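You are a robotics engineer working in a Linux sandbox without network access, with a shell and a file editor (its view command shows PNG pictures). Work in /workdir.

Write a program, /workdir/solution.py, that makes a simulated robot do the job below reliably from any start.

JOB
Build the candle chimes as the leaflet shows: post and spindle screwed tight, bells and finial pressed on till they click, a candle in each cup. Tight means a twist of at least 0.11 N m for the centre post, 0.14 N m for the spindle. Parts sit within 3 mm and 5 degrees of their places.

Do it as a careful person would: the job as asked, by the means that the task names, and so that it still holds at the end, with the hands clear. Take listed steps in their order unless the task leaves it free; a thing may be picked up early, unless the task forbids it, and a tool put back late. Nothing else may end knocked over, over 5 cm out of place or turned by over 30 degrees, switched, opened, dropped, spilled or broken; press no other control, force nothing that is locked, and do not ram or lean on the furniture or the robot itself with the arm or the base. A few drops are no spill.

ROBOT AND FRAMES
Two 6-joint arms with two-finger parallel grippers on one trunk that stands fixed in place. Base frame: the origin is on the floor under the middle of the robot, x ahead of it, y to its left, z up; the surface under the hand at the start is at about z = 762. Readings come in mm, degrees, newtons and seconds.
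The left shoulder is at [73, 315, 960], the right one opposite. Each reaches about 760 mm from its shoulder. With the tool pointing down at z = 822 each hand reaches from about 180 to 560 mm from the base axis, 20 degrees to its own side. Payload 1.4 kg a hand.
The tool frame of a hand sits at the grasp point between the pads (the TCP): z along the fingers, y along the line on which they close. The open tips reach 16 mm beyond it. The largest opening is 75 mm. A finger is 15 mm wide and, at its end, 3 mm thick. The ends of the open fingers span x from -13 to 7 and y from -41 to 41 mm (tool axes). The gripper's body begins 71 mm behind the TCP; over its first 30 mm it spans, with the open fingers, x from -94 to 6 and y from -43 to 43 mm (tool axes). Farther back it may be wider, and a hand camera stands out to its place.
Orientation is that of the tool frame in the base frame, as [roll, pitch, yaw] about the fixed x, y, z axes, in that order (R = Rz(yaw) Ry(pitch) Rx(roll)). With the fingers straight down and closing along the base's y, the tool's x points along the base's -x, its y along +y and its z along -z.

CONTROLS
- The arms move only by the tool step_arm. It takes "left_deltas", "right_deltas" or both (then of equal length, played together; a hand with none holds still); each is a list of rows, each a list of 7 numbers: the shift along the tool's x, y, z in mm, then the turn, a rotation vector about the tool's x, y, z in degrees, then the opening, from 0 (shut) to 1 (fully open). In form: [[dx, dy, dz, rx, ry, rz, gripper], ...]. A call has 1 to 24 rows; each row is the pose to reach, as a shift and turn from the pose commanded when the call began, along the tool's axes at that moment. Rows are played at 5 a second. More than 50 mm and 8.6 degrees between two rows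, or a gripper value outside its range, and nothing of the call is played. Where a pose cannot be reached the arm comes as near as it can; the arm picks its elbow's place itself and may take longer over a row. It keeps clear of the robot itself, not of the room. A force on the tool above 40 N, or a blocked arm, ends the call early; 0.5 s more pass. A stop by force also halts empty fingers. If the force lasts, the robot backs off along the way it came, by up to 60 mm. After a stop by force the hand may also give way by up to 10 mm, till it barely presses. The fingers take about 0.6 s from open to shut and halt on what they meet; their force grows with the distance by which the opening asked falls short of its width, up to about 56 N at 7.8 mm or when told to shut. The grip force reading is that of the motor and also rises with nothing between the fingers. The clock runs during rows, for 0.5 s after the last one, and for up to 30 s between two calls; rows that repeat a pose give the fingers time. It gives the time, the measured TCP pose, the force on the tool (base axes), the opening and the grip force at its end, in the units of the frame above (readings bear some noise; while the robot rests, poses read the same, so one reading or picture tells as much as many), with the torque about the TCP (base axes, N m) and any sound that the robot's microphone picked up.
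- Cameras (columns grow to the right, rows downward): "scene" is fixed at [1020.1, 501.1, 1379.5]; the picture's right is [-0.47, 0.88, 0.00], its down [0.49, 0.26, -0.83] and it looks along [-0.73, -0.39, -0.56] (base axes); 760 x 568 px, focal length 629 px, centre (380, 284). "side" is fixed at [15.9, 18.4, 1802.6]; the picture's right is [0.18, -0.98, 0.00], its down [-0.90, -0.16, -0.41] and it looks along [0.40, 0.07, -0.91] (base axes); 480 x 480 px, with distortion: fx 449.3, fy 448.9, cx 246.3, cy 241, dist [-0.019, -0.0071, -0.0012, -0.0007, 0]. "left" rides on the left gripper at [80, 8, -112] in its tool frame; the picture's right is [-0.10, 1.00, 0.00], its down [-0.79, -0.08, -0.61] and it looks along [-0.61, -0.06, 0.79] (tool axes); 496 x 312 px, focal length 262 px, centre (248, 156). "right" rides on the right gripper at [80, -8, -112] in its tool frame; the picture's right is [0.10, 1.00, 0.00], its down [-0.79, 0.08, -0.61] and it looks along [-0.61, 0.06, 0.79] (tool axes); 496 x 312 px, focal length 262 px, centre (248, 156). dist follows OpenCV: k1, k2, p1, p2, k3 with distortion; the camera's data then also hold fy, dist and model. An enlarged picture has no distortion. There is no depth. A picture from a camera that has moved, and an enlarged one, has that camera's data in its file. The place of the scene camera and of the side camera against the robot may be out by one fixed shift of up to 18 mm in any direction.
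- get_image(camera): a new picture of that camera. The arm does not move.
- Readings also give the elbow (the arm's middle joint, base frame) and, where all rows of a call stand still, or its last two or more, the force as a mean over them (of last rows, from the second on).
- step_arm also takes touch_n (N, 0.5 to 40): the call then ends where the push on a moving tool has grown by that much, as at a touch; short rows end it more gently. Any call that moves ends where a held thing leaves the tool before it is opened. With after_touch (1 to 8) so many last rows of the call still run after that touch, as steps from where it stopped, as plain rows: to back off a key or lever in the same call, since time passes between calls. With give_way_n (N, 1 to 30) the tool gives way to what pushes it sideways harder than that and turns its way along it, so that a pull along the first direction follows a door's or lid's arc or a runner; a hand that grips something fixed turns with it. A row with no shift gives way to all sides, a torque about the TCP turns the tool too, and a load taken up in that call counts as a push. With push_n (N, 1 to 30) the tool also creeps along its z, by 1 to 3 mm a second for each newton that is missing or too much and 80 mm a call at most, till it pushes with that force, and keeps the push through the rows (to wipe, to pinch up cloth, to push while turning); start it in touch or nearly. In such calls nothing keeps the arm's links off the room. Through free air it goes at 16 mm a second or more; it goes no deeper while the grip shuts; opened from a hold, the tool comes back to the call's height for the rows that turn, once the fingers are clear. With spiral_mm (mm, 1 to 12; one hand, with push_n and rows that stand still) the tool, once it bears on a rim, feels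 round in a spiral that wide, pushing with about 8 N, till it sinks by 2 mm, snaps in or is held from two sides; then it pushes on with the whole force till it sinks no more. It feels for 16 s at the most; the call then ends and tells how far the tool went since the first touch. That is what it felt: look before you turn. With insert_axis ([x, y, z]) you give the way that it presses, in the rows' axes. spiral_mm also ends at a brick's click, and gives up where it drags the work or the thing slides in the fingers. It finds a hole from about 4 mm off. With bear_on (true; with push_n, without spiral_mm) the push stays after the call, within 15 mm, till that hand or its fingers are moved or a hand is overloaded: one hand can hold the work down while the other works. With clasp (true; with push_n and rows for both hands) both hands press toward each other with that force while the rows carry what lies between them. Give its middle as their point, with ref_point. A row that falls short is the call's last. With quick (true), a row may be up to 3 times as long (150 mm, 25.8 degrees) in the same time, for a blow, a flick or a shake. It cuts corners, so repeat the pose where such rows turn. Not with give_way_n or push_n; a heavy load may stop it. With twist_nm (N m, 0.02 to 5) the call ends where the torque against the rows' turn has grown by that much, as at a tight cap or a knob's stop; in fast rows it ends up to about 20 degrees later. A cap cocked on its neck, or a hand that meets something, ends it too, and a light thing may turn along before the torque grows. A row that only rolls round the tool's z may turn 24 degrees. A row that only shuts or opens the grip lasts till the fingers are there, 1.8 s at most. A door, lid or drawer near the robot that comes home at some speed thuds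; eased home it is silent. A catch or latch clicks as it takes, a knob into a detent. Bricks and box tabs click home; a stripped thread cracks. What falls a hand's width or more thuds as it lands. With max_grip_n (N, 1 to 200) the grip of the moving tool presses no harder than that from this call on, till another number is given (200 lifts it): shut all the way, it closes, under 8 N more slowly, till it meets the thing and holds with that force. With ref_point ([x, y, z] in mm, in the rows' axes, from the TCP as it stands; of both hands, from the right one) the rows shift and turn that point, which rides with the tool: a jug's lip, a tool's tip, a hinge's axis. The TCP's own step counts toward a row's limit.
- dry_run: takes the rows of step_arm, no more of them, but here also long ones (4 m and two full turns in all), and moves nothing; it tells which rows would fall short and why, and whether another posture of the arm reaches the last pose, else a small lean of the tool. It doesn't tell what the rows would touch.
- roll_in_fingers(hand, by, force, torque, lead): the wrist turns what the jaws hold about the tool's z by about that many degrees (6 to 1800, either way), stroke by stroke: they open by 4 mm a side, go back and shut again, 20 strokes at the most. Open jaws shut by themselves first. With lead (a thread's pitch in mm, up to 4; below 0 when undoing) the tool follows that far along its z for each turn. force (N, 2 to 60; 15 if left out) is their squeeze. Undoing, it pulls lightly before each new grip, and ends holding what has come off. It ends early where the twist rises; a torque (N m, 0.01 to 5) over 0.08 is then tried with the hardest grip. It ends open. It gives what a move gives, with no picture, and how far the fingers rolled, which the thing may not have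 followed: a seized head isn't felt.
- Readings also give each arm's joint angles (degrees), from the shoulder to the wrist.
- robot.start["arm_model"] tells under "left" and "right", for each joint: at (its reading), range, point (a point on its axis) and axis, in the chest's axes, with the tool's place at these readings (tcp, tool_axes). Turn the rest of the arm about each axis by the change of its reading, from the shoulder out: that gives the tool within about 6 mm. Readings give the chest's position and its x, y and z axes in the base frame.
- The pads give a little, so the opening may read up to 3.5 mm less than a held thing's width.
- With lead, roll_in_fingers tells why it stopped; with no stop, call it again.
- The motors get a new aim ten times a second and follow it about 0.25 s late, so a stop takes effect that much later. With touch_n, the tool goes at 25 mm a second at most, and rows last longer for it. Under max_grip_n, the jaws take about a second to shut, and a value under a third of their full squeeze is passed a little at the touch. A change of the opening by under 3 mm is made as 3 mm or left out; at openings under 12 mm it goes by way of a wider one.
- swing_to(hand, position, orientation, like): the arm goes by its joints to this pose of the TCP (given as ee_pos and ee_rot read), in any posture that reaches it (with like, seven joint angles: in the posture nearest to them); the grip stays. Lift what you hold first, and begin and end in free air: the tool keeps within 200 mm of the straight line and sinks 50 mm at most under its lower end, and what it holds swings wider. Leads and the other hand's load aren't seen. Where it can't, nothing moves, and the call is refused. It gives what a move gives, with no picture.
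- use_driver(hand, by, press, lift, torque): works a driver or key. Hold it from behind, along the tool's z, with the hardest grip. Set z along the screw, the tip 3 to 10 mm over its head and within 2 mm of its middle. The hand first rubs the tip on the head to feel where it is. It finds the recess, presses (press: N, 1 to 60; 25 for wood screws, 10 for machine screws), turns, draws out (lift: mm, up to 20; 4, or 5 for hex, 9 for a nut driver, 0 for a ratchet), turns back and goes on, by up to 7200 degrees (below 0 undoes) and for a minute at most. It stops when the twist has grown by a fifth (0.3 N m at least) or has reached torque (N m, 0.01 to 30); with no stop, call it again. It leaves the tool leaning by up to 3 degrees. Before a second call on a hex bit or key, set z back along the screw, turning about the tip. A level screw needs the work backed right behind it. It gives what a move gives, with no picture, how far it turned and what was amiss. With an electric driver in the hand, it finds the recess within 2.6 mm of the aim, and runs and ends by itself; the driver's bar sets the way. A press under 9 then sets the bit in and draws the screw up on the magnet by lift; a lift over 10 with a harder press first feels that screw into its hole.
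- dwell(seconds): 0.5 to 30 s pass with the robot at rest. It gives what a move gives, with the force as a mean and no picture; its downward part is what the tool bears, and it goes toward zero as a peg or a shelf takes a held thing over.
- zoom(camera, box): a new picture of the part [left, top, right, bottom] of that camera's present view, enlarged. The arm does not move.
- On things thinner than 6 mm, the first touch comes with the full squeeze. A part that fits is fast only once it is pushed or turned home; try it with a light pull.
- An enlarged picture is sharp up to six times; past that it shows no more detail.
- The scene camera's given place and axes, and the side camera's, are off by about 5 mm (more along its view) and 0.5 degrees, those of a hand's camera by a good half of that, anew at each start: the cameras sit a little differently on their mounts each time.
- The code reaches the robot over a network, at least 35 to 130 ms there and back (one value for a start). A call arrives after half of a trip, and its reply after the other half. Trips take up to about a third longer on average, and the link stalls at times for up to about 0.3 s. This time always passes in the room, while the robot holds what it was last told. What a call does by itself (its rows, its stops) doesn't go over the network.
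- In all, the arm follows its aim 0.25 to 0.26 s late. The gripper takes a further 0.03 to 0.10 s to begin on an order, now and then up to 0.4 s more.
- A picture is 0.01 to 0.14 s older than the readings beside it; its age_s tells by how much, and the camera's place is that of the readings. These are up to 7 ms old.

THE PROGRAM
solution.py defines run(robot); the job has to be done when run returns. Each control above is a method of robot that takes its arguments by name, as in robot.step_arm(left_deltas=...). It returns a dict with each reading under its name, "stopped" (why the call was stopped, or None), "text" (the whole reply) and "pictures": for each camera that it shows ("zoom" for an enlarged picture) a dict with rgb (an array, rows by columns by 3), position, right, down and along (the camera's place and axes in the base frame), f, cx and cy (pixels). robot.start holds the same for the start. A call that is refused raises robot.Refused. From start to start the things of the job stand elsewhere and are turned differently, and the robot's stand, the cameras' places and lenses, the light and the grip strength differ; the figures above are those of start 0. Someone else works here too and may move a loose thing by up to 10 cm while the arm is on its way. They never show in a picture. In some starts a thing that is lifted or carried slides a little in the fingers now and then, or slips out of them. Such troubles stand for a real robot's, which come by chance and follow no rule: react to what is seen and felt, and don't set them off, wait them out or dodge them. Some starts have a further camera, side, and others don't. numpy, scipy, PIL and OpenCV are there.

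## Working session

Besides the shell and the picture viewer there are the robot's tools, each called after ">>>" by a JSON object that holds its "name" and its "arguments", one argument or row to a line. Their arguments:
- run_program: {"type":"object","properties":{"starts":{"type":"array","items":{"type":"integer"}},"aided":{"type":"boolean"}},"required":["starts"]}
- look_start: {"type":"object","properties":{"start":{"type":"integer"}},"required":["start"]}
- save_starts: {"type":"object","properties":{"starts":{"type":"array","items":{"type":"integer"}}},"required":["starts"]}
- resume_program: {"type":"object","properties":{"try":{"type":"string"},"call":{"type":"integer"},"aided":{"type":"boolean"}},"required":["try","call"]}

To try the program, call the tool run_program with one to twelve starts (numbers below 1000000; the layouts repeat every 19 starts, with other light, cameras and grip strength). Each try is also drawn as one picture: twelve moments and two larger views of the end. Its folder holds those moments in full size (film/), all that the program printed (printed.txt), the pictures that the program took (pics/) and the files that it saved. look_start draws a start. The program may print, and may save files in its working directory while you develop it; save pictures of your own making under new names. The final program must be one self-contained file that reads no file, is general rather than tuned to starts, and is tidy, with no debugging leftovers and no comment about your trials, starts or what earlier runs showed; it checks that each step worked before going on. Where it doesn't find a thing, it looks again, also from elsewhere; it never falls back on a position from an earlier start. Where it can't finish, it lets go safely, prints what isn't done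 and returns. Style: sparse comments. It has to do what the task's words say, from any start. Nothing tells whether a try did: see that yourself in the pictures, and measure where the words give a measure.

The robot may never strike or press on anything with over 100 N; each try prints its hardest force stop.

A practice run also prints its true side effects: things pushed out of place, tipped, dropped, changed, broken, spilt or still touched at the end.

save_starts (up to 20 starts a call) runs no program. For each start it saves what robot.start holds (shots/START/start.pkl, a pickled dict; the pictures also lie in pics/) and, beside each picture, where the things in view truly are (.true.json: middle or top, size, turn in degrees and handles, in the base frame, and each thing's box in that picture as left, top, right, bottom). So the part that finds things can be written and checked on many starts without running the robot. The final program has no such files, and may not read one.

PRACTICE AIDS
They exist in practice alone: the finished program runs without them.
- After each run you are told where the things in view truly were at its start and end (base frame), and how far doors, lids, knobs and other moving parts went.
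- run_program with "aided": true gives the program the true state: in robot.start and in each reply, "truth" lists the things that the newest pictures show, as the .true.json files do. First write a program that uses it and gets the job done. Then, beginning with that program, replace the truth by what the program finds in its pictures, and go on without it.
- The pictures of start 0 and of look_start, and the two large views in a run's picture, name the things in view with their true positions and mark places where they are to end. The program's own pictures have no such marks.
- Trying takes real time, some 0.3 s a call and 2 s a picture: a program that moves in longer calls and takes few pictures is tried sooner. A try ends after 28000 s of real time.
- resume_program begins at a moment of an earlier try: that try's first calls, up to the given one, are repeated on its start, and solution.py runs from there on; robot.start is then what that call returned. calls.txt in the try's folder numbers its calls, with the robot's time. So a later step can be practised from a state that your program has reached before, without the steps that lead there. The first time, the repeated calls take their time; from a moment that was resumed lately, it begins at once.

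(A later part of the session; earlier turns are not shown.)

```bash
cd /workdir && ls && cat mk.sh && wc -l src/* && cat src/geom.py src/shape.py src/parts.py
```

```text
dev.py
exp
fing.npy
mk.sh
order.txt
par.json
pics
runs
shots
solution.py
src
src_old
src_v2
start0
tools
#!/bin/bash
# usage: mk.sh [extra files...]  builds solution.py
cd /workdir; : > solution.py
for f in $(cat order.txt); do [ -f src/$f.py ] && { cat src/$f.py; printf '\n\n'; } >> solution.py; done
for f in "$@"; do cat $f >> solution.py; printf '\n\n' >> solution.py; done
python3 - <<'P'
s=open('/workdir/solution.py').read().rstrip()+'\n'; open('/workdir/solution.py','w').write(s); compile(s,'s','exec')
P
  172 src/arm.py
  109 src/belief.py
  288 src/cell.py
  298 src/find.py
   98 src/geom.py
  241 src/handle.py
  304 src/job.py
   68 src/parts.py
  139 src/shape.py
  202 src/sight.py
 1919 total
import collections
import contextlib
import copy
import itertools
import re

import numpy as np
import cv2
from scipy.ndimage import maximum_filter1d
from scipy.spatial import ConvexHull
from scipy.spatial.transform import Rotation

TABLE = 762.0
UP = np.array([0.0, 0.0, 1.0])


def unit(v):
    v = np.asarray(v, float)
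    return v / max(np.linalg.norm(v), 1e-12)


def rot(vector):
    return cv2.Rodrigues(np.asarray(vector, float).reshape(3))[0]


def rotvec(R):
    return Rotation.from_matrix(R).as_rotvec()


def yaw_rot(degrees):
    return rot(UP * np.radians(degrees))


def skew(v):
    return np.array([[0, -v[2], v[1]], [v[2], 0, -v[0]], [-v[1], v[0], 0]])


def angle_about(axis, a, b):
    return np.arctan2(np.cross(a, b) @ axis, a @ b - (a @ axis) * (b @ axis))


def pose(p=(0, 0, 0), R=None):
    T = np.eye(4)
    T[:3, 3] = p
    if R is not None:
        T[:3, :3] = R
    return T


def inv(T):
    return pose(-T[:3, :3].T @ T[:3, 3], T[:3, :3].T)


def apply(T, points):
    return np.asarray(points, float) @ T[:3, :3].T + T[:3, 3]


def shifted(T, v):
    return pose(T[:3, 3] + v, T[:3, :3])


def wrap(a, period=360.0):
    return (a + period / 2) % period - period / 2


def heading(v):
    return float(np.degrees(np.arctan2(v[1], v[0])))


def level(degrees):
    return np.array([np.cos(np.radians(degrees)), np.sin(np.radians(degrees)), 0.0])


def tool_rot(yaw, pitch=0.0):
    """Fingers down with the camera behind them, leaned by pitch toward the heading yaw."""
    return yaw_rot(yaw) @ rot([0, -np.radians(pitch), 0]) @ np.diag([-1.0, 1.0, -1.0])


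def gap(A, B):
    """The distance (mm) and the angle (degrees) between two poses."""
    return np.linalg.norm(A[:3, 3] - B[:3, 3]), np.degrees(np.linalg.norm(rotvec(A[:3, :3].T @ B[:3, :3])))


def blend(A, B, t):
    return pose(A[:3, 3] + t * (B[:3, 3] - A[:3, 3]), rot(t * rotvec(B[:3, :3] @ A[:3, :3].T)) @ A[:3, :3])


def turned_about(T, point, vector):
    R = rot(vector)
    return pose(point - R @ point, R) @ T


def tilt(T):
    return float(np.degrees(np.arccos(np.clip(T[2, 2], -1, 1))))


def spun(T, yaws):
    return [T @ pose(R=yaw_rot(yaw)) for yaw in yaws]
BRASS, WAX, STEEL, DARK, WOOD, PAPER = range(6)


class Shape:
    """A rigid union of turned and flat-sided solids, with the edges that they show."""

    def __init__(self, grain=5.0):
        self.grain = grain
        self.cloud = np.zeros((0, 3))
        self.cones = np.zeros((0, 7))
        self.rings = np.zeros((0, 11))
        self.lines = np.zeros((0, 14))
        self.hulls = []
        self.corners = np.zeros((0, 3))

    def turned(self, profile, stuff, at=(0.0, 0.0), drawn=True):
        """The profile (r, z) runs from the bottom outward and up; where it runs down it is a bore."""
        p = np.array(profile, float)
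        d = np.diff(p, axis=0)
        normal = np.c_[d[:, 1], -d[:, 0]] / np.linalg.norm(d, axis=1)[:, None]
        for a, b in zip(p[:-1], p[1:]):
            if b[1] > a[1]:
                self.cones = np.vstack([self.cones, [*at, a[1], b[1], a[0], b[0], stuff + (0 if drawn else 0.25)]])
        for i in range(1, len(p) - 1 if drawn else 0):
            sharp = normal[i - 1] @ normal[i] < 0.86
            sunk = 7.0 if d[i - 1, 1] < 0 else 0.0
            self.rings = np.vstack([self.rings, [*at, p[i, 1], p[i, 0], *normal[i - 1], *normal[i], sharp, sunk, stuff]])
        for a, b in zip(p[:-1], p[1:]):
            for r, z in np.linspace(a, b, int(np.linalg.norm(b - a) / self.grain) + 2):
                around = np.linspace(0, 360, int(2 * np.pi * r / self.grain) + 3, endpoint=False)
                self.scatter([level(t) * r + [*at, z] for t in around])
        ring = np.array([level(a) for a in range(0, 360, 30)])
        self.corners = np.vstack([self.corners] + [ring * r + [*at, z] for r, z in p])
        return self

    def convex(self, points, stuff, drawn=True):
        hull = ConvexHull(points)
        eq, pts = hull.equations, hull.points
        bounds = np.vstack([np.c_[np.eye(3), -pts.max(0)], np.c_[-np.eye(3), pts.min(0)]])
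        self.hulls.append((np.unique(np.round(np.vstack([eq, bounds]), 4), axis=0), stuff))
        self.corners = np.vstack([self.corners, pts[hull.vertices]])
        for triangle in pts[hull.simplices]:
            n = int(np.ptp(triangle, axis=0).max() / self.grain * 1.3) + 1
            self.scatter(np.array([(i, j, n - i - j) for i in range(n + 1) for j in range(n + 1 - i)]) @ triangle / n)
        for i, others in enumerate(hull.neighbors if drawn else []):
            for j in others:
                bend = eq[i, :3] @ eq[j, :3]
                if j > i and bend < 0.9995:
                    a, b = np.intersect1d(hull.simplices[i], hull.simplices[j])
                    self.lines = np.vstack([self.lines, [*pts[a], *pts[b], *eq[i, :3], *eq[j, :3], bend < 0.6, stuff]])
        return self

    def scatter(self, points):
        cloud = np.vstack([self.cloud, points])
        self.cloud = cloud[np.unique(np.round(cloud / self.grain * 1.2), axis=0, return_index=True)[1]]

    def distance(self, points):
        """A lower bound of the distance from the flat-sided solids to the nearest point."""
        low, high = self.corners.min(0), self.corners.max(0)
        points = points[np.all((points > low - 45) & (points < high + 45), axis=1)]
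        if not len(points):
            return 45.0
        return min(45.0, *((points @ planes[:, :3].T + planes[:, 3]).max(1).min() for planes, _ in self.hulls))

    def box(self, low, high, stuff, drawn=True):
        return self.convex(list(itertools.product(*zip(low, high))), stuff, drawn)

    def edges(self, eye, step):
        """Rows of point, direction, outward normal (zero on a crease), depth to skip and stuff."""
        out = [np.zeros((0, 11))]
        if len(self.rings):
            count = np.clip(np.round(self.rings[:, 3] * 2 * np.pi / step), 6, 240).astype(int)
            g, t = spread(self.rings, count)
            radial = np.c_[np.cos(2 * np.pi * t), np.sin(2 * np.pi * t), 0 * t]
            p = g[:, :3] + radial * g[:, 3:4]
            n1, n2 = (radial * g[:, k:k + 1] + UP * g[:, k + 1:k + 2] for k in (4, 6))
            out.append(seen_edges(eye, p, np.cross(UP, radial), n1, n2, g[:, 8], g[:, 9], g[:, 10]))
        if len(self.lines):
            length = np.linalg.norm(self.lines[:, 3:6] - self.lines[:, :3], axis=1)
            g, t = spread(self.lines, np.clip(np.round(length / step), 0, 60).astype(int))
            d = g[:, 3:6] - g[:, :3]
            out.append(seen_edges(eye, g[:, :3] + d * t[:, None], d, g[:, 6:9], g[:, 9:12], g[:, 12], 0 * t, g[:, 13]))
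        c = self.cones[self.cones[:, 6] % 1 == 0]
        if len(c):
            slope = (c[:, 5] - c[:, 4]) / (c[:, 3] - c[:, 2])
            away = eye[:2] - c[:, :2]
            cos = (c[:, 4] + slope * (eye[2] - c[:, 2])) / np.maximum(np.hypot(*away.T), 1e-6)
            count = np.round(np.hypot(c[:, 3] - c[:, 2], c[:, 5] - c[:, 4]) / step).clip(1, 60).astype(int)
            for side in (1, -1):
                angle = np.arctan2(away[:, 1], away[:, 0]) + side * np.arccos(cos.clip(-1, 1))
                g, t = spread(np.c_[c, slope, angle], count * (np.abs(cos) < 1))
                radial = np.c_[np.cos(g[:, 8]), np.sin(g[:, 8]), 0 * t]
                d = radial * (g[:, 5:6] - g[:, 4:5]) + UP * (g[:, 3:4] - g[:, 2:3])
                p = g[:, :3] + radial * g[:, 4:5] + d * t[:, None]
                out.append(np.c_[p, d, radial - UP * g[:, 7:8], 0 * t, g[:, 6]])
        return np.vstack(out)

    def hits(self, a, b, shrink=0.15):
        """Which kinds of stuff (as bits) each segment from a to b passes through."""
        bits = np.zeros(len(a), int)
        d = b - a
        middle = (self.corners.min(0) + self.corners.max(0)) / 2
        reach = np.linalg.norm(self.corners - middle, axis=1).max() + abs(shrink)
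        t = (((middle - a) * d).sum(1) / (d * d).sum(1)).clip(0, 1)
        near = np.flatnonzero(np.linalg.norm(a + d * t[:, None] - middle, axis=1) < reach)
        if not len(near):
            return bits
        a, d = a[near], d[near]
        if len(self.cones):
            c = self.cones.T[:, None, :]
            x, y, z, dx, dy = a[:, :1] - c[0], a[:, 1:2] - c[1], a[:, 2:], d[:, :1], d[:, 1:2]
            dz = np.where(np.abs(d[:, 2:]) < 1e-6, 1e-6, d[:, 2:])
            t0, t1 = (c[2] + 0.02 - z) / dz, (c[3] - 0.02 - z) / dz
            t0, t1 = np.maximum(np.minimum(t0, t1), 0), np.minimum(np.maximum(t0, t1), 1)
            slope = (c[5] - c[4]) / (c[3] - c[2])
            r, dr = c[4] - shrink + slope * (z - c[2]), slope * dz
            qa, qb, qc = dx * dx + dy * dy - dr * dr, x * dx + y * dy - r * dr, x * x + y * y - r * r
            inside = np.zeros(t0.shape, bool)
            for t in (t0, t1, np.clip(-qb / np.where(np.abs(qa) < 1e-9, 1e-9, qa), t0, t1)):
                inside |= (qa * t + 2 * qb) * t + qc < 0
            bits[near] |= np.bitwise_or.reduce((inside & (t1 > t0)) << c[6].astype(int), axis=1)
        for planes, stuff in self.hulls:
            gap, rate = a @ planes[:, :3].T + planes[:, 3] + shrink, d @ planes[:, :3].T
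            t = -gap / np.where(np.abs(rate) < 1e-9, 1e-9, rate)
            enter = np.where(rate <= -1e-9, t, 0).max(1).clip(0, None)
            leave = np.where(rate > -1e-9, t, 1).min(1).clip(None, 1)
            bits[near] |= (leave > enter) << stuff
        return bits


def spread(rows, count):
    index = np.repeat(np.arange(len(rows)), count)
    return rows[index], (np.arange(len(index)) - (np.cumsum(count) - count)[index] + 0.5) / count[index]


def seen_edges(eye, p, d, n1, n2, sharp, sunk, stuff):
    f1, f2 = ((n * (eye - p)).sum(1) > 0 for n in (n1, n2))
    rim = f1 != f2
    return np.c_[p, d, (n1 + n2) * rim[:, None], sunk, stuff][rim | (f1 & f2 & (sharp > 0))]
CUP_RADIUS, PEG_RADIUS, STRIKER_RADIUS = 55.4, 58.2, 35.0
PAD = np.array([-1.5, 0.0, 7.5])


def octagon(corner, z):
    return [level(22.5 + 45 * k) * corner + UP * z for k in range(8)]


def make_shapes():
    """Each part stands on z = 0 with its axis along z."""
    base = Shape(7).turned([(0, 1.5), (78, 1.5), (78, 7.3), (74, 9.3), (18, 9.3), (12, 21.6), (2.9, 21.6), (2.9, 32.2),
                            (2, 33.2), (0, 33.2)], BRASS).turned([(66, 0), (66, 1.5)], DARK, drawn=False)
    for k in range(4):
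        base.turned([(12, 9.3), (10.4, 9.3), (10.4, 27.5), (8.6, 27.5), (6.8, 25.3), (6.8, 9.3)], BRASS,
                    level(45 + 90 * k)[:2] * CUP_RADIUS)
    post = Shape().turned([(0, 0), (12, 0), (12, 3), (8, 14), (5.8, 14), (5.8, 68.4)], BRASS)
    post.convex(octagon(6.2, 67.4) + octagon(10.6, 71.4) + octagon(10.6, 95) + octagon(6.4, 101.2), BRASS)
    post.turned([(6, 101.2), (8, 115.2), (2.9, 115.2), (2.9, 136), (2, 137), (0, 137)], BRASS)
    arm = Shape(4).turned([(0, 0), (9, 0), (9, 11.8), (3.4, 11.8), (3.4, 0)], BRASS)
    for s in (1, -1):
        arm.box((s * 8.4, -6.6, 0), (s * 66, 6.6, 3.7), BRASS)
        arm.turned([(6, 3.7), (4.3, 3.7), (4.3, 16), (2.3, 16), (2.3, 24.4), (1.3, 26.4), (0, 26.4)], BRASS,
                   (s * PEG_RADIUS, 0))
    wheel = Shape().turned([(0, 50), (8, 50), (8, 78.2), (2.5, 78.2), (2.5, 87), (1.3, 89), (0, 89)], BRASS)
    vane = np.array([(x, s * y, z) for x, y in ((7, 1.5), (54.5, 16.2), (62.2, 15.2), (64.2, 11.2))
                     for s in (1, -1) for z in (-0.5, 0.5)]) @ rot([np.radians(25), 0, 0]).T
    for k in range(9):
        wheel.convex(vane @ yaw_rot(40 * k).T + UP * 52, BRASS)
    for k in range(3):
        wheel.turned([(0, 0), (2, 0), (3.6, 3), (3.6, 5.5), (1, 9), (1, 51)], BRASS, level(120 * k)[:2] * STRIKER_RADIUS)
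    spindle = Shape(4).convex(octagon(11.3, 0) + octagon(11.3, 16), BRASS).turned([(9.9, 16), (2.5, 21)], BRASS)
    spindle.turned([(2, 21), (2, 75.8), (0.3, 80)], STEEL)
    finial = Shape(4).turned([(0, 0), (8, 0), (8, 12.2), (9.5, 18.2), (8.6, 24), (6.3, 30), (3.5, 36), (0.3, 41.8)], BRASS)
    bell = Shape().turned([(0, 0), (17, 0), (16.2, 4), (13.6, 9), (11.2, 13), (7, 15.8), (7, 27), (4, 30), (0, 30)], STEEL)
    candle = Shape().turned([(0, 0), (5.6, 0), (6.1, 20), (6.1, 89.5), (4.5, 96.5), (1.5, 100), (0, 100)], WAX)
    candle.scatter([UP * 107])
    rack = Shape(9).box((-95, -23.5, 0), (95, 23.5, 26), WOOD)
    leaflet = Shape(20).convex([(x, y, z) for x in (-210, 210) for y, z in ((-96, 0), (-93, 0), (54, 265), (57, 264))], PAPER)
    leaflet.convex([(x, y, z) for x in (-200, 200) for y, z in ((-90, 0), (96, 0), (10, 175))], PAPER, drawn=False)
    return dict(base=base, post=post, arm=arm, wheel=wheel, spindle=spindle, finial=finial, bell=bell, candle=candle,
                rack=rack, leaflet=leaflet)


def make_finger(side):
    """Sections along z: front x, back x, inner y, outer y at the front and at the back."""
    sections = [[(front, side * inner, z), (front, side * t1, z), (back, side * inner, z), (back, side * t2, z)]
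                for z, front, back, inner, t1, t2 in ((14.3, 5.9, -6.7, 0, 2.5, 2.6), (-13.4, 6.9, -29.4, 0, 6.6, 9),
                                                      (-37, 7, -57, 0, 16.5, 17), (-47, 7, -101, 0, 20.7, 21),
                                                      (-64, 7, -101, 0, 26, 22))]
    finger = Shape(9)
    for k in range(4):
        finger.convex(sections[k] + sections[k + 1], DARK, drawn=k < 2)
    finger.lines = finger.lines[~np.isclose(finger.lines[:, 2], finger.lines[:, 5]) | (finger.lines[:, 2] > 0)]
    finger.lines[:, 12] = 0
    return finger


def make_palm(camera_y):
    palm = Shape(16).box((-94, -52, -90), (7, 52, -65), DARK, False).box((-78, -34, -200), (-12, 34, -90), DARK, False)
    return palm.box((-12, -8, -134), (80, 8, -116), DARK, False).box(
        (72, camera_y - 16, -142), (104, camera_y + 16, -104), DARK, False)


def make_link(a, b, across, width):
    along = unit(b - a)
    ends = (a - along * width, b + along * width)
    return Shape(22).convex([p + (across * s + np.cross(along, across) * t) * width
                             for p in ends for s in (1, -1) for t in (1, -1)], DARK, False)
```

```bash
cd /workdir && cat src/belief.py src/sight.py src/arm.py
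```

```text
class Node:
    """A pose relative to its parent. Its six errors are a shift (mm) and a turn (rad) in the parent's axes."""

    def __init__(self, T, parent=None, shape=None, name=""):
        self.T, self.parent, self.shape, self.name, self.slot = T.copy(), parent, shape, name, None

    def world(self):
        return self.T if self.parent is None else self.parent.world() @ self.T

    def chain(self):
        return [self] + ([] if self.parent is None else self.parent.chain())

    def middle(self):
        return apply(self.world(), (self.shape.corners.min(0) + self.shape.corners.max(0)) / 2)

    def nudge(self, x):
        self.T = pose(self.T[:3, 3] + x[:3], rot(x[3:]) @ self.T[:3, :3])

    def twists(self):
        """How each error moves the node: velocity at the origin and turn, in base axes."""
        R = np.eye(3) if self.parent is None else self.parent.world()[:3, :3]
        return np.block([[R, skew(self.world()[:3, 3]) @ R], [0 * R, R]])


def doubt(shift, turn):
    return np.diag(np.r_[np.ones(3) * shift, np.radians(np.ones(3) * turn)] ** 2)


def at_frame(T):
    """Turns a twist in base axes into the shift and turn of the frame T, in its own axes."""
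    R = T[:3, :3].T
    return np.block([[R, -R @ skew(T[:3, 3])], [0 * R, R]])


class Belief:
    """One Gaussian over the poses of the cameras, the arms and the parts."""

    def __init__(self):
        self.nodes, self.P = [], np.zeros((0, 0))

    def add(self, node, cov):
        node.slot = slice(len(self.P), len(self.P) + 6)
        self.nodes.append(node)
        self.P = np.pad(self.P, (0, 6))
        self.P[node.slot, node.slot] = cov
        return node

    def save(self):
        return self.P.copy(), [dict(vars(n)) for n in self.nodes]

    def restore(self, saved):
        self.P = saved[0].copy()
        for node, state in zip(self.nodes, saved[1]):
            vars(node).update(state)

    def relative(self, a, b=None):
        """How all errors move a against b."""
        M = np.zeros((6, len(self.P)))
        for end, sign in ((a, 1), (b, -1)):
            for node in end.chain() if end else []:
                if node.slot is not None:
                    M[:, node.slot] += sign * node.twists()
        return M

    def spread(self, a, b, T):
        M = at_frame(T) @ self.relative(a, b)
        return M @ self.P @ M.T

    def shift(self, x):
        for node in self.nodes:
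            if x[node.slot].any():
                node.nudge(x[node.slot])

    def measure(self, M, error, sigma):
        K = self.P @ M.T @ np.linalg.inv(M @ self.P @ M.T + np.diag(np.square(sigma)))
        self.shift(K @ error)
        self.P = self.P - K @ M @ self.P
        self.P = (self.P + self.P.T) / 2

    def loosen(self, node, cov, T=None):
        """Add doubt, given at the frame T (the node's own if left out)."""
        A = np.linalg.inv(at_frame(node.world() if T is None else T) @ node.twists())
        self.P[node.slot, node.slot] += A @ cov @ A.T

    def fade(self, node, keep, cov):
        self.P[node.slot] *= keep
        self.P[:, node.slot] *= keep
        self.P[node.slot, node.slot] += (1 - keep ** 2) * cov

    def put(self, node, T, cov, parent=None):
        node.T, node.parent = T.copy(), parent
        self.fade(node, 0.0, cov)

    def hand_over(self, node, parent):
        M, T = self.relative(node, parent), node.world()
        node.T, node.parent = T if parent is None else inv(parent.world()) @ T, parent
        F = np.eye(len(self.P))
        F[node.slot] = np.linalg.solve(node.twists(), M)
        self.P = F @ self.P @ F.T

    def tie(self, node, other, T, sigma):
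        """Take it as measured that the node is at T in the other's frame, in those of T's axes that have a sigma."""
        sigma = np.array(sigma, float) * np.r_[1, 1, 1, np.radians([1, 1, 1])]
        aim = T if other is None else other.world() @ T
        off = inv(aim) @ node.world()
        rows = np.isfinite(sigma)
        error = -np.r_[off[:3, 3], rotvec(off[:3, :3])]
        frame = pose(node.world()[:3, 3], aim[:3, :3])
        self.measure((at_frame(frame) @ self.relative(node, other))[rows], error[rows], sigma[rows])
def tints(rgb):
    """How much each pixel looks like brass, like wax, and dark."""
    r, g, b = np.moveaxis(rgb.astype(np.float32), -1, 0)
    top = np.maximum(np.maximum(r, g), b)
    return np.stack([(np.minimum(r, g) - b) / (top + 25), (r - 1.25 * g + 0.25 * b) / (top + 25) * 0.6,
                     -np.log(top + 20) * 0.35], -1)


class View:
    """A picture, tied to the node of its camera (axes: right, down, along)."""

    def __init__(self, picture, camera):
        self.camera, self.rgb = camera, np.asarray(picture["rgb"])
        self.f, self.centre = float(picture["f"]), np.array([picture["cx"], picture["cy"]]) - 0.5
        self.size = np.array(self.rgb.shape[1::-1])
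        soft = cv2.GaussianBlur(self.rgb.astype(np.float32), (0, 0), 0.7)
        self.colour = np.sqrt(soft + 8) * 8
        self.tint = tints(soft)

    def pixels(self, points):
        p = apply(inv(self.camera.world()), points)
        return p[..., :2] / np.maximum(p[..., 2:], 1.0) * self.f + self.centre, p[..., 2]

    def ray(self, uv):
        d = (np.asarray(uv, float) - self.centre) / self.f
        return np.concatenate([d, np.ones_like(d[..., :1])], -1) @ self.camera.world()[:3, :3].T

    def eye(self):
        return self.camera.world()[:3, 3]

    def at_height(self, uv, z):
        d = self.ray(uv)
        return self.eye() + d * (z - self.eye()[2]) / np.minimum(d[..., 2:], -1e-6)

    def inside(self, uv, margin=0):
        return np.all((uv >= margin) & (uv <= self.size - 1 - margin), axis=-1)


def blocked(bodies, a, b, shrink=0.15):
    bits = np.zeros(len(a), int)
    for body in bodies:
        T = inv(body.world())
        bits |= body.shape.hits(apply(T, a), apply(T, b), shrink)
    return bits


class Trace:
    """The visible edge points of one body in one view, and the picture's edges across them."""

    def __init__(self, view, body, bodies, spacing=5.0, most=420):
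        self.view, self.body = view, body
        T, eye = body.world(), view.eye()
        self.scale = view.f / max(np.linalg.norm(apply(T, body.shape.corners.mean(0)) - eye), 40.0)
        rows = body.shape.edges(apply(inv(T), eye), max(spacing / self.scale, 0.8))
        uv, depth = view.pixels(apply(T, rows[:, :3]))
        rows = rows[view.inside(uv, 3) & (depth > 30)]
        rows = rows[np.linspace(0, len(rows) - 1, min(len(rows), 3 * most)).astype(int)]
        p = apply(T, rows[:, :3])
        back = (eye - p) / np.linalg.norm(eye - p, axis=1)[:, None]
        across = np.cross(back, rows[:, 3:6] @ T[:3, :3].T)
        steep = np.linalg.norm(across, axis=1)
        across /= np.maximum(steep, 1e-9)[:, None]
        outward = ((rows[:, 6:9] @ T[:3, :3].T) * across).sum(1)
        across *= np.where(outward < 0, -1, 1)[:, None]
        keep = steep > 0.15 * np.linalg.norm(rows[:, 3:6], axis=1)
        keep &= blocked(bodies, p + back * (0.8 + rows[:, 9:10]), eye - back * 24) == 0
        keep = np.flatnonzero(keep)
        keep = keep[np.linspace(0, len(keep) - 1, min(len(keep), most)).astype(int)]
        rows, p, back, across = rows[keep], p[keep], back[keep], across[keep]
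        self.local, self.stuff = rows[:, :3], rows[:, 10].astype(int)
        beside = p + across * max(0.7, 3.0 / self.scale)
        behind = blocked(bodies, beside - back * 400, beside + back * 25)
        self.outer = np.any(rows[:, 6:9] != 0, axis=1) & ((behind >> self.stuff) & 1 == 0)
        self.uv = view.pixels(p)[0]
        along = view.pixels(p + np.cross(across, back) * 0.2)[0] - self.uv
        normal = along[:, ::-1] * [1, -1] / np.maximum(np.linalg.norm(along, axis=1), 1e-9)[:, None]
        flip = (normal * (view.pixels(p + across * 0.2)[0] - self.uv)).sum(1) < 0
        self.normal = np.where(flip[:, None], -normal, normal)

    def scan(self, reach):
        """The strength of an edge of the expected kind at each offset along each normal."""
        steps = np.arange(-reach - 5, reach + 6, dtype=np.float32)
        side = self.normal[:, ::-1] * [1, -1]
        colour = tint = 0
        for s in (-1.3, 0.0, 1.3):
            at = ((self.uv + s * side)[:, None] + steps[None, :, None] * self.normal[:, None]).astype(np.float32)
            colour = colour + cv2.remap(self.view.colour, at, None, cv2.INTER_LINEAR, None, cv2.BORDER_REPLICATE) / 3
            tint = tint + cv2.remap(self.view.tint, at, None, cv2.INTER_LINEAR, None, cv2.BORDER_REPLICATE) / 3
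        jump = np.linalg.norm(colour[:, 6:-4] - colour[:, 4:-6], axis=2)
        channel = np.select([self.stuff == WAX, self.stuff == DARK], [1, 2], 0)
        tint = np.take_along_axis(tint, channel[:, None, None], 2)[..., 0]
        drop = (tint[:, 1:-9] + tint[:, 3:-7] - tint[:, 7:-3] - tint[:, 9:-1]) / 2
        tinted = self.outer & (self.stuff != STEEL) & (self.stuff != PAPER)
        kind = np.where(tinted[:, None], 0.15 + 0.85 * np.clip(drop / 0.13, -0.15, 1), 0.6)
        return jump, kind * jump / (jump + 7.0)

    def match(self, reach, count=4):
        jump, strength = self.scan(reach)
        left, mid, right = jump[:, :-2], jump[:, 1:-1], jump[:, 2:]
        peak = np.where((mid >= left) & (mid > right) & (mid > 2.2), strength[:, 1:-1], 0)
        steps = np.arange(1 - reach, reach)
        order = np.argsort(-peak * (1 - 0.5 * np.abs(steps) / reach), axis=1)[:, :count]
        fine = 0.5 * (left - right) / np.minimum(left - 2 * mid + right, -1e-6)
        self.found = steps[order] + np.take_along_axis(fine, order, 1).clip(-0.5, 0.5)
        self.strength = np.take_along_axis(peak, order, 1)

    def offsets(self):
        uv = self.view.pixels(apply(self.body.world(), self.local))[0]
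        return self.found - ((uv - self.uv) * self.normal).sum(1)[:, None]

    def pull(self, sigma):
        gap = self.offsets()
        w = self.strength * np.exp(-0.5 * (gap / sigma) ** 2)
        sharp = w * self.strength
        return (sharp * gap).sum(1) / (sharp.sum(1) + 1e-9), w.sum(1) / (w.sum(1) + 0.12) * self.strength.max(1)

    def rates(self):
        """How the offsets change with a twist of the body."""
        p = apply(self.body.world(), self.local)
        C = self.view.camera.world()
        c = apply(inv(C), p)
        g = np.c_[self.normal, -(self.normal * c[:, :2]).sum(1) / c[:, 2]] * (self.view.f / c[:, 2:])
        rate = g @ C[:3, :3].T
        return np.c_[rate, np.cross(p, rate)]

    def agreement(self):
        """For each point, how well the picture bears it out (0 to 1)."""
        tolerance = max(1.1, 0.35 * self.scale)
        best = np.where(self.outer & (self.stuff != STEEL) & (self.stuff != PAPER), 0.55, 0.25)
        return (np.exp(-0.5 * (self.offsets() / tolerance) ** 2) * np.minimum(self.strength / best[:, None], 1)).max(1)

    def support(self):
        w = np.where(self.outer, 1.0, 0.35)
        return float(self.agreement() @ w / w.sum())

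    def evidence(self, sigma_mm):
        """Normal equations for the body's twist, allowing for blurred edges and a model that is slightly off."""
        sigma = max(1.0, sigma_mm * self.scale)
        offset, w = self.pull(sigma)
        w = w * min(1.0, 60 / len(w)) / (0.5 * sigma + 0.4) ** 2
        J = np.c_[self.rates(), self.outer]
        H, g = J.T @ (J * w[:, None]), J.T @ (w * offset)
        size = np.ptp(self.local, axis=0).max() + 5
        A = np.linalg.inv(at_frame(pose(apply(self.body.world(), self.local.mean(0)))))
        slack = np.zeros((7, 7))
        slack[:6, :6], slack[6, 6] = A @ doubt(0.15, 18 / size) @ A.T, 0.3 + (0.15 * self.scale) ** 2
        K = np.linalg.inv(np.eye(7) + H @ slack)
        return (K @ H)[:6, :6], (K @ g)[:6]


def slide(belief, trace, cov):
    """Search for the shift in the picture that lays the edges best, and take it as a rough measurement."""
    view, body = trace.view, trace.body
    reach = int(np.clip(3.2 * np.sqrt(np.linalg.eigvalsh(cov)[1]), 6, 150))
    stride = max(1, reach // 24)
    grid = np.arange(-(reach // stride), reach // stride + 1) * stride
    shifts = np.stack(np.meshgrid(grid, grid), -1).reshape(-1, 2)
    span = int(reach * 1.42) + 1
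    strength = maximum_filter1d(trace.scan(span)[1], 2 * max(stride, int(0.5 * trace.scale)) + 1, axis=1)
    w = np.where(trace.outer, 1.0, 0.35)
    score = strength[np.arange(len(w))[None], np.round(shifts @ trace.normal.T).astype(int) + span] @ w / w.sum()
    score -= 0.008 * ((shifts @ np.linalg.inv(cov + np.eye(2) * 4)) * shifts).sum(1)
    belief.measure(pixel_rates(belief, view, body, trace.local.mean(0)), shifts[score.argmax()],
                   np.full(2, stride + 0.8 * trace.scale))


def pixel_rates(belief, view, body, local):
    p, C = apply(body.world(), local), view.camera.world()
    x, y, z = apply(inv(C), p)
    rate = np.array([[1, 0, -x / z], [0, 1, -y / z]]) * view.f / z @ C[:3, :3].T
    return np.c_[rate, np.cross(p, rate)] @ belief.relative(body, view.camera)


def register(belief, view, body, bodies):
    """Fit a body to a picture and update the belief. Gives the last trace, or None if too little is in view."""
    trace = Trace(view, body, bodies, most=220)
    if len(trace.uv) < 14:
        return None
    M = pixel_rates(belief, view, body, trace.local.mean(0))
    cov = M @ belief.P @ M.T
    if np.trace(cov) > (1.2 * trace.scale) ** 2:
        slide(belief, trace, cov)
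    J = trace.rates() @ belief.relative(body, view.camera)
    reach = np.sqrt(np.percentile(((J @ belief.P) * J).sum(1), 90)) / trace.scale
    x = np.zeros(len(belief.P))
    for sigma in [s for s in (6.0, 3.5, 2.0, 1.2) if s < 1.5 * reach] + [0.7, 0.4, 0.25]:
        trace = Trace(view, body, bodies)
        if len(trace.uv) < 10:
            return None
        trace.match(int(np.clip(2.8 * sigma * trace.scale, 5, 70)))
        M = belief.relative(body, view.camera)
        PM = belief.P @ M.T
        for _ in range(3):
            H, g = trace.evidence(sigma)
            gain = PM @ np.linalg.inv(np.eye(6) + H @ M @ PM)
            step = gain @ (g + H @ M @ x) - x
            belief.shift(step)
            x += step
    belief.P = belief.P - gain @ H @ PM.T
    belief.P = (belief.P + belief.P.T) / 2
    trace.surprise = float(np.sqrt(max(0.0, M @ x @ np.linalg.solve(M @ PM + np.eye(6) * 1e-12, M @ x))))
    return trace
class Linkage:
    """Six joints: a yaw, three parallel pitches, and a wrist yaw whose axis meets that of the roll."""

    def __init__(self, model):
        real = [0, 1, 3, 4, 5, 6]
        self.at, self.limits = np.radians(np.array(model["at"])[real]), np.radians(np.array(model["range"])[real])
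        self.origin = np.array(model["point"][0], float)
        self.points = np.array(model["point"])[real] - self.origin
        self.axes = np.array([unit(a) for a in np.array(model["axis"])[real]])
        self.home = pose(np.array(model["tcp"]) - self.origin,
                         Rotation.from_matrix(np.array(model["tool_axes"]).T).as_matrix())
        self.wrist = self.points[5] + self.axes[5] * ((self.points[4] - self.points[5]) @ self.axes[5])

    def frames(self, q):
        """How each link has moved from its place in the model."""
        T, out = np.eye(4), []
        for point, axis, turn in zip(self.points, self.axes, q - self.at):
            R = rot(axis * turn)
            T = T @ pose(point - R @ point, R)
            out.append(T)
        return out

    def hinges(self, frames):
        return (np.array([F[:3, :3] @ a for F, a in zip(frames, self.axes)]),
                np.array([apply(F, p) for F, p in zip(frames, self.points)]))

    def forward(self, q):
        return self.frames(q)[-1] @ self.home

    def inverse(self, T):
        q = self.closed_form(T)
        return None if q is None else self.closed_form(shifted(T, T[:3, 3] - self.forward(q)[:3, 3]))

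    def closed_form(self, T):
        p, a = self.points, self.axes
        D = T @ inv(self.home)
        yaw = angle_about(a[0], p[1], apply(D, self.wrist))
        D = pose(R=rot(-a[0] * yaw)) @ D
        roll_axis = D[:3, :3] @ a[5]
        wrist_axis = unit(np.cross(a[1], roll_axis)) * np.sign(np.cross(a[1], a[5]) @ a[4])
        pitch = angle_about(a[1], a[4], wrist_axis)
        aim = apply(D, self.wrist) + rot(a[1] * pitch) @ (p[3] - self.wrist) - p[1]
        upper, fore = p[2] - p[1], p[3] - p[2]
        cos = (aim @ aim - upper @ upper - fore @ fore) / (2 * np.linalg.norm(upper) * np.linalg.norm(fore))
        if abs(cos) > 1:
            return None
        bent = angle_about(a[1], upper, fore)
        elbow = np.sign(bent) * np.arccos(cos) - bent
        shoulder = angle_about(a[1], upper + rot(a[1] * elbow) @ fore, aim)
        swing = angle_about(wrist_axis, rot(a[1] * pitch) @ a[5], roll_axis)
        rest = (rot(a[1] * pitch) @ rot(a[4] * swing)).T @ D[:3, :3]
        turns = np.array([yaw, shoulder, elbow, pitch - shoulder - elbow, swing, angle_about(a[5], a[4], rest @ a[4])])
        return wrap(self.at + turns, 2 * np.pi)

    def slack(self, q):
        """Degrees left to the nearest joint limit, or to a stretched elbow or wrist."""
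        limits = np.degrees(self.limits)
        low = np.maximum(limits[:, 0], [-150, -80, 14, -90, 22, -120])
        high = np.minimum(limits[:, 1], [150, 120, 168, 90, 158, 120])
        return float(np.minimum(np.degrees(q) - low, high - np.degrees(q)).min())


class Joints(Node):
    """The tool's pose by the joint readings; its six errors are those of the joints."""

    def __init__(self, linkage, parent):
        super().__init__(np.eye(4), parent)
        self.linkage, self.offsets, self.q = linkage, np.zeros(6), linkage.at
        self.nudge(np.zeros(6))

    def nudge(self, x):
        self.offsets = self.offsets + x
        self.links = self.linkage.frames(self.q + self.offsets)
        self.T = self.links[-1] @ self.linkage.home

    def twists(self):
        axes, points = self.linkage.hinges([self.parent.world() @ F for F in self.links])
        return np.vstack([np.cross(points, axes).T, axes.T])


def picture_pose(picture):
    axes = np.c_[picture["right"], picture["down"], picture["along"]]
    return pose(picture["position"], Rotation.from_matrix(axes).as_matrix())


class Arm:
    STROKE = 75.0
    PLAY = doubt(1.3, 0.45)
    STIFFNESS = np.array([80, 80, 80, 10, 10, 10]) * 1000.0
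    MOST_LAG = np.radians(9.5)
    FRICTION = np.radians([0.1, 0.3, 0.35, 0.45, 0.2, 0.15])

    def __init__(self, side, start, belief):
        self.name, self.belief, self.held, self.grip = side, belief, None, 1.0
        self.sign = 1 if side == "left" else -1
        self.linkage = Linkage(start["arm_model"][side])
        self.mount = pose(self.linkage.origin + start["chest position"])
        self.shoulder = belief.add(Node(self.mount), doubt(2.5, 0.7))
        self.joints = belief.add(Joints(self.linkage, self.shoulder), np.diag(np.radians([2, 2, 2.5, 3, 3, 3]) ** 2))
        self.hand = belief.add(Node(np.eye(4), self.joints, make_palm(8 * self.sign), side + " hand"), self.PLAY)
        self.fingers = [Node(np.eye(4), self.hand, make_finger(s), "finger") for s in (1, -1)]
        p, a = self.linkage.points, self.linkage.axes
        motor = p[4] + unit(p[4] - self.linkage.wrist) * 25
        self.links = {k: Node(np.eye(4), self.shoulder, make_link(start, end, a[1], width), "link")
                      for k, start, end, width in ((1, p[1], p[2], 42), (2, p[2], p[3], 46), (3, self.linkage.wrist, motor, 38))}
        self.read(start)
        self.aimed, self.lead = self.q, np.zeros(6)
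        belief.fade(self.hand, 0.0, self.PLAY)
        self.camera = belief.add(Node(inv(self.reading) @ picture_pose(start["pictures"][side]), self.hand, name=side),
                                 doubt(2.7, 0.35))

    def read(self, reply):
        name = self.name
        self.reading = pose(reply[name + "_ee_pos"], Rotation.from_euler("xyz", reply[name + "_ee_rot"], degrees=True).as_matrix())
        self.opening, self.force = reply[name + "_opening"], np.array(reply[name + "_contact_force"], float)
        self.torque, self.squeeze = np.array(reply[name + "_wrist_torque"], float), reply[name + "_gripper_force"]
        q = self.linkage.inverse(inv(self.mount) @ self.reading)
        if q is None:
            q = np.radians(np.delete(reply[name + "_joint angles"], 2))
        travel = np.degrees(np.abs(q - self.joints.q))
        self.joints.q = q
        self.joints.nudge(np.zeros(6))
        if travel.max() > 0.15:
            keep = float(np.exp(-0.02 - travel.sum() / 150))
            self.hand.T = blend(np.eye(4), self.hand.T, keep)
            self.belief.fade(self.hand, keep, self.PLAY)
            self.belief.P[self.joints.slot, self.joints.slot] += np.diag(np.radians(0.25) ** 2 * travel / 60)
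        for finger, s in zip(self.fingers, (1, -1)):
            finger.T = pose([0, s * self.opening / 2, 0])
        for k, link in self.links.items():
            link.T = self.joints.links[k]

    @property
    def q(self):
        return self.joints.q

    def bodies(self):
        return [self.hand, *self.fingers, *self.links.values()]

    def tool(self, q=None):
        """Where the tool truly is, or would be at the readings q."""
        if q is None:
            return self.hand.world()
        return self.shoulder.T @ self.linkage.forward(q + self.joints.offsets) @ self.hand.T

    def solve(self, T, slack=0.0):
        q = self.linkage.inverse(inv(self.shoulder.T) @ T @ inv(self.hand.T))
        if q is None or self.linkage.slack(q - self.joints.offsets) < slack:
            return None
        return q - self.joints.offsets

    def frames(self, q):
        return [self.shoulder.T @ F for F in self.linkage.frames(q + self.joints.offsets)]

    def bend(self, q, point):
        """How far the soft joints must be aimed past q for each newton that they push straight down at this point."""
        axes, points = self.linkage.hinges(self.frames(q))
        return np.cross(axes, points - point)[:, 2] / self.STIFFNESS

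    def most_push(self, q, point):
        return float(self.MOST_LAG / np.abs(self.bend(q, point)).max())

    def clearance(self, q, opening, cloud, load=None, floor=0.0):
        """The least distance from the arm, and from a load (a shape and its pose in the hand), to the cloud or table."""
        frames = self.frames(q)
        T = frames[-1] @ self.linkage.home @ self.hand.T
        solids = [(finger.shape, T @ pose([0, s * opening / 2, 0])) for finger, s in zip(self.fingers, (1, -1))]
        solids += [(self.hand.shape, T), (self.links[3].shape, frames[3]), (self.links[2].shape, frames[2])]
        if load:
            solids.append((load[0], T @ load[1]))
        return min(min(shape.distance(apply(inv(F), cloud)), apply(F, shape.corners)[:, 2].min() - TABLE - floor)
                   for shape, F in solids)
```

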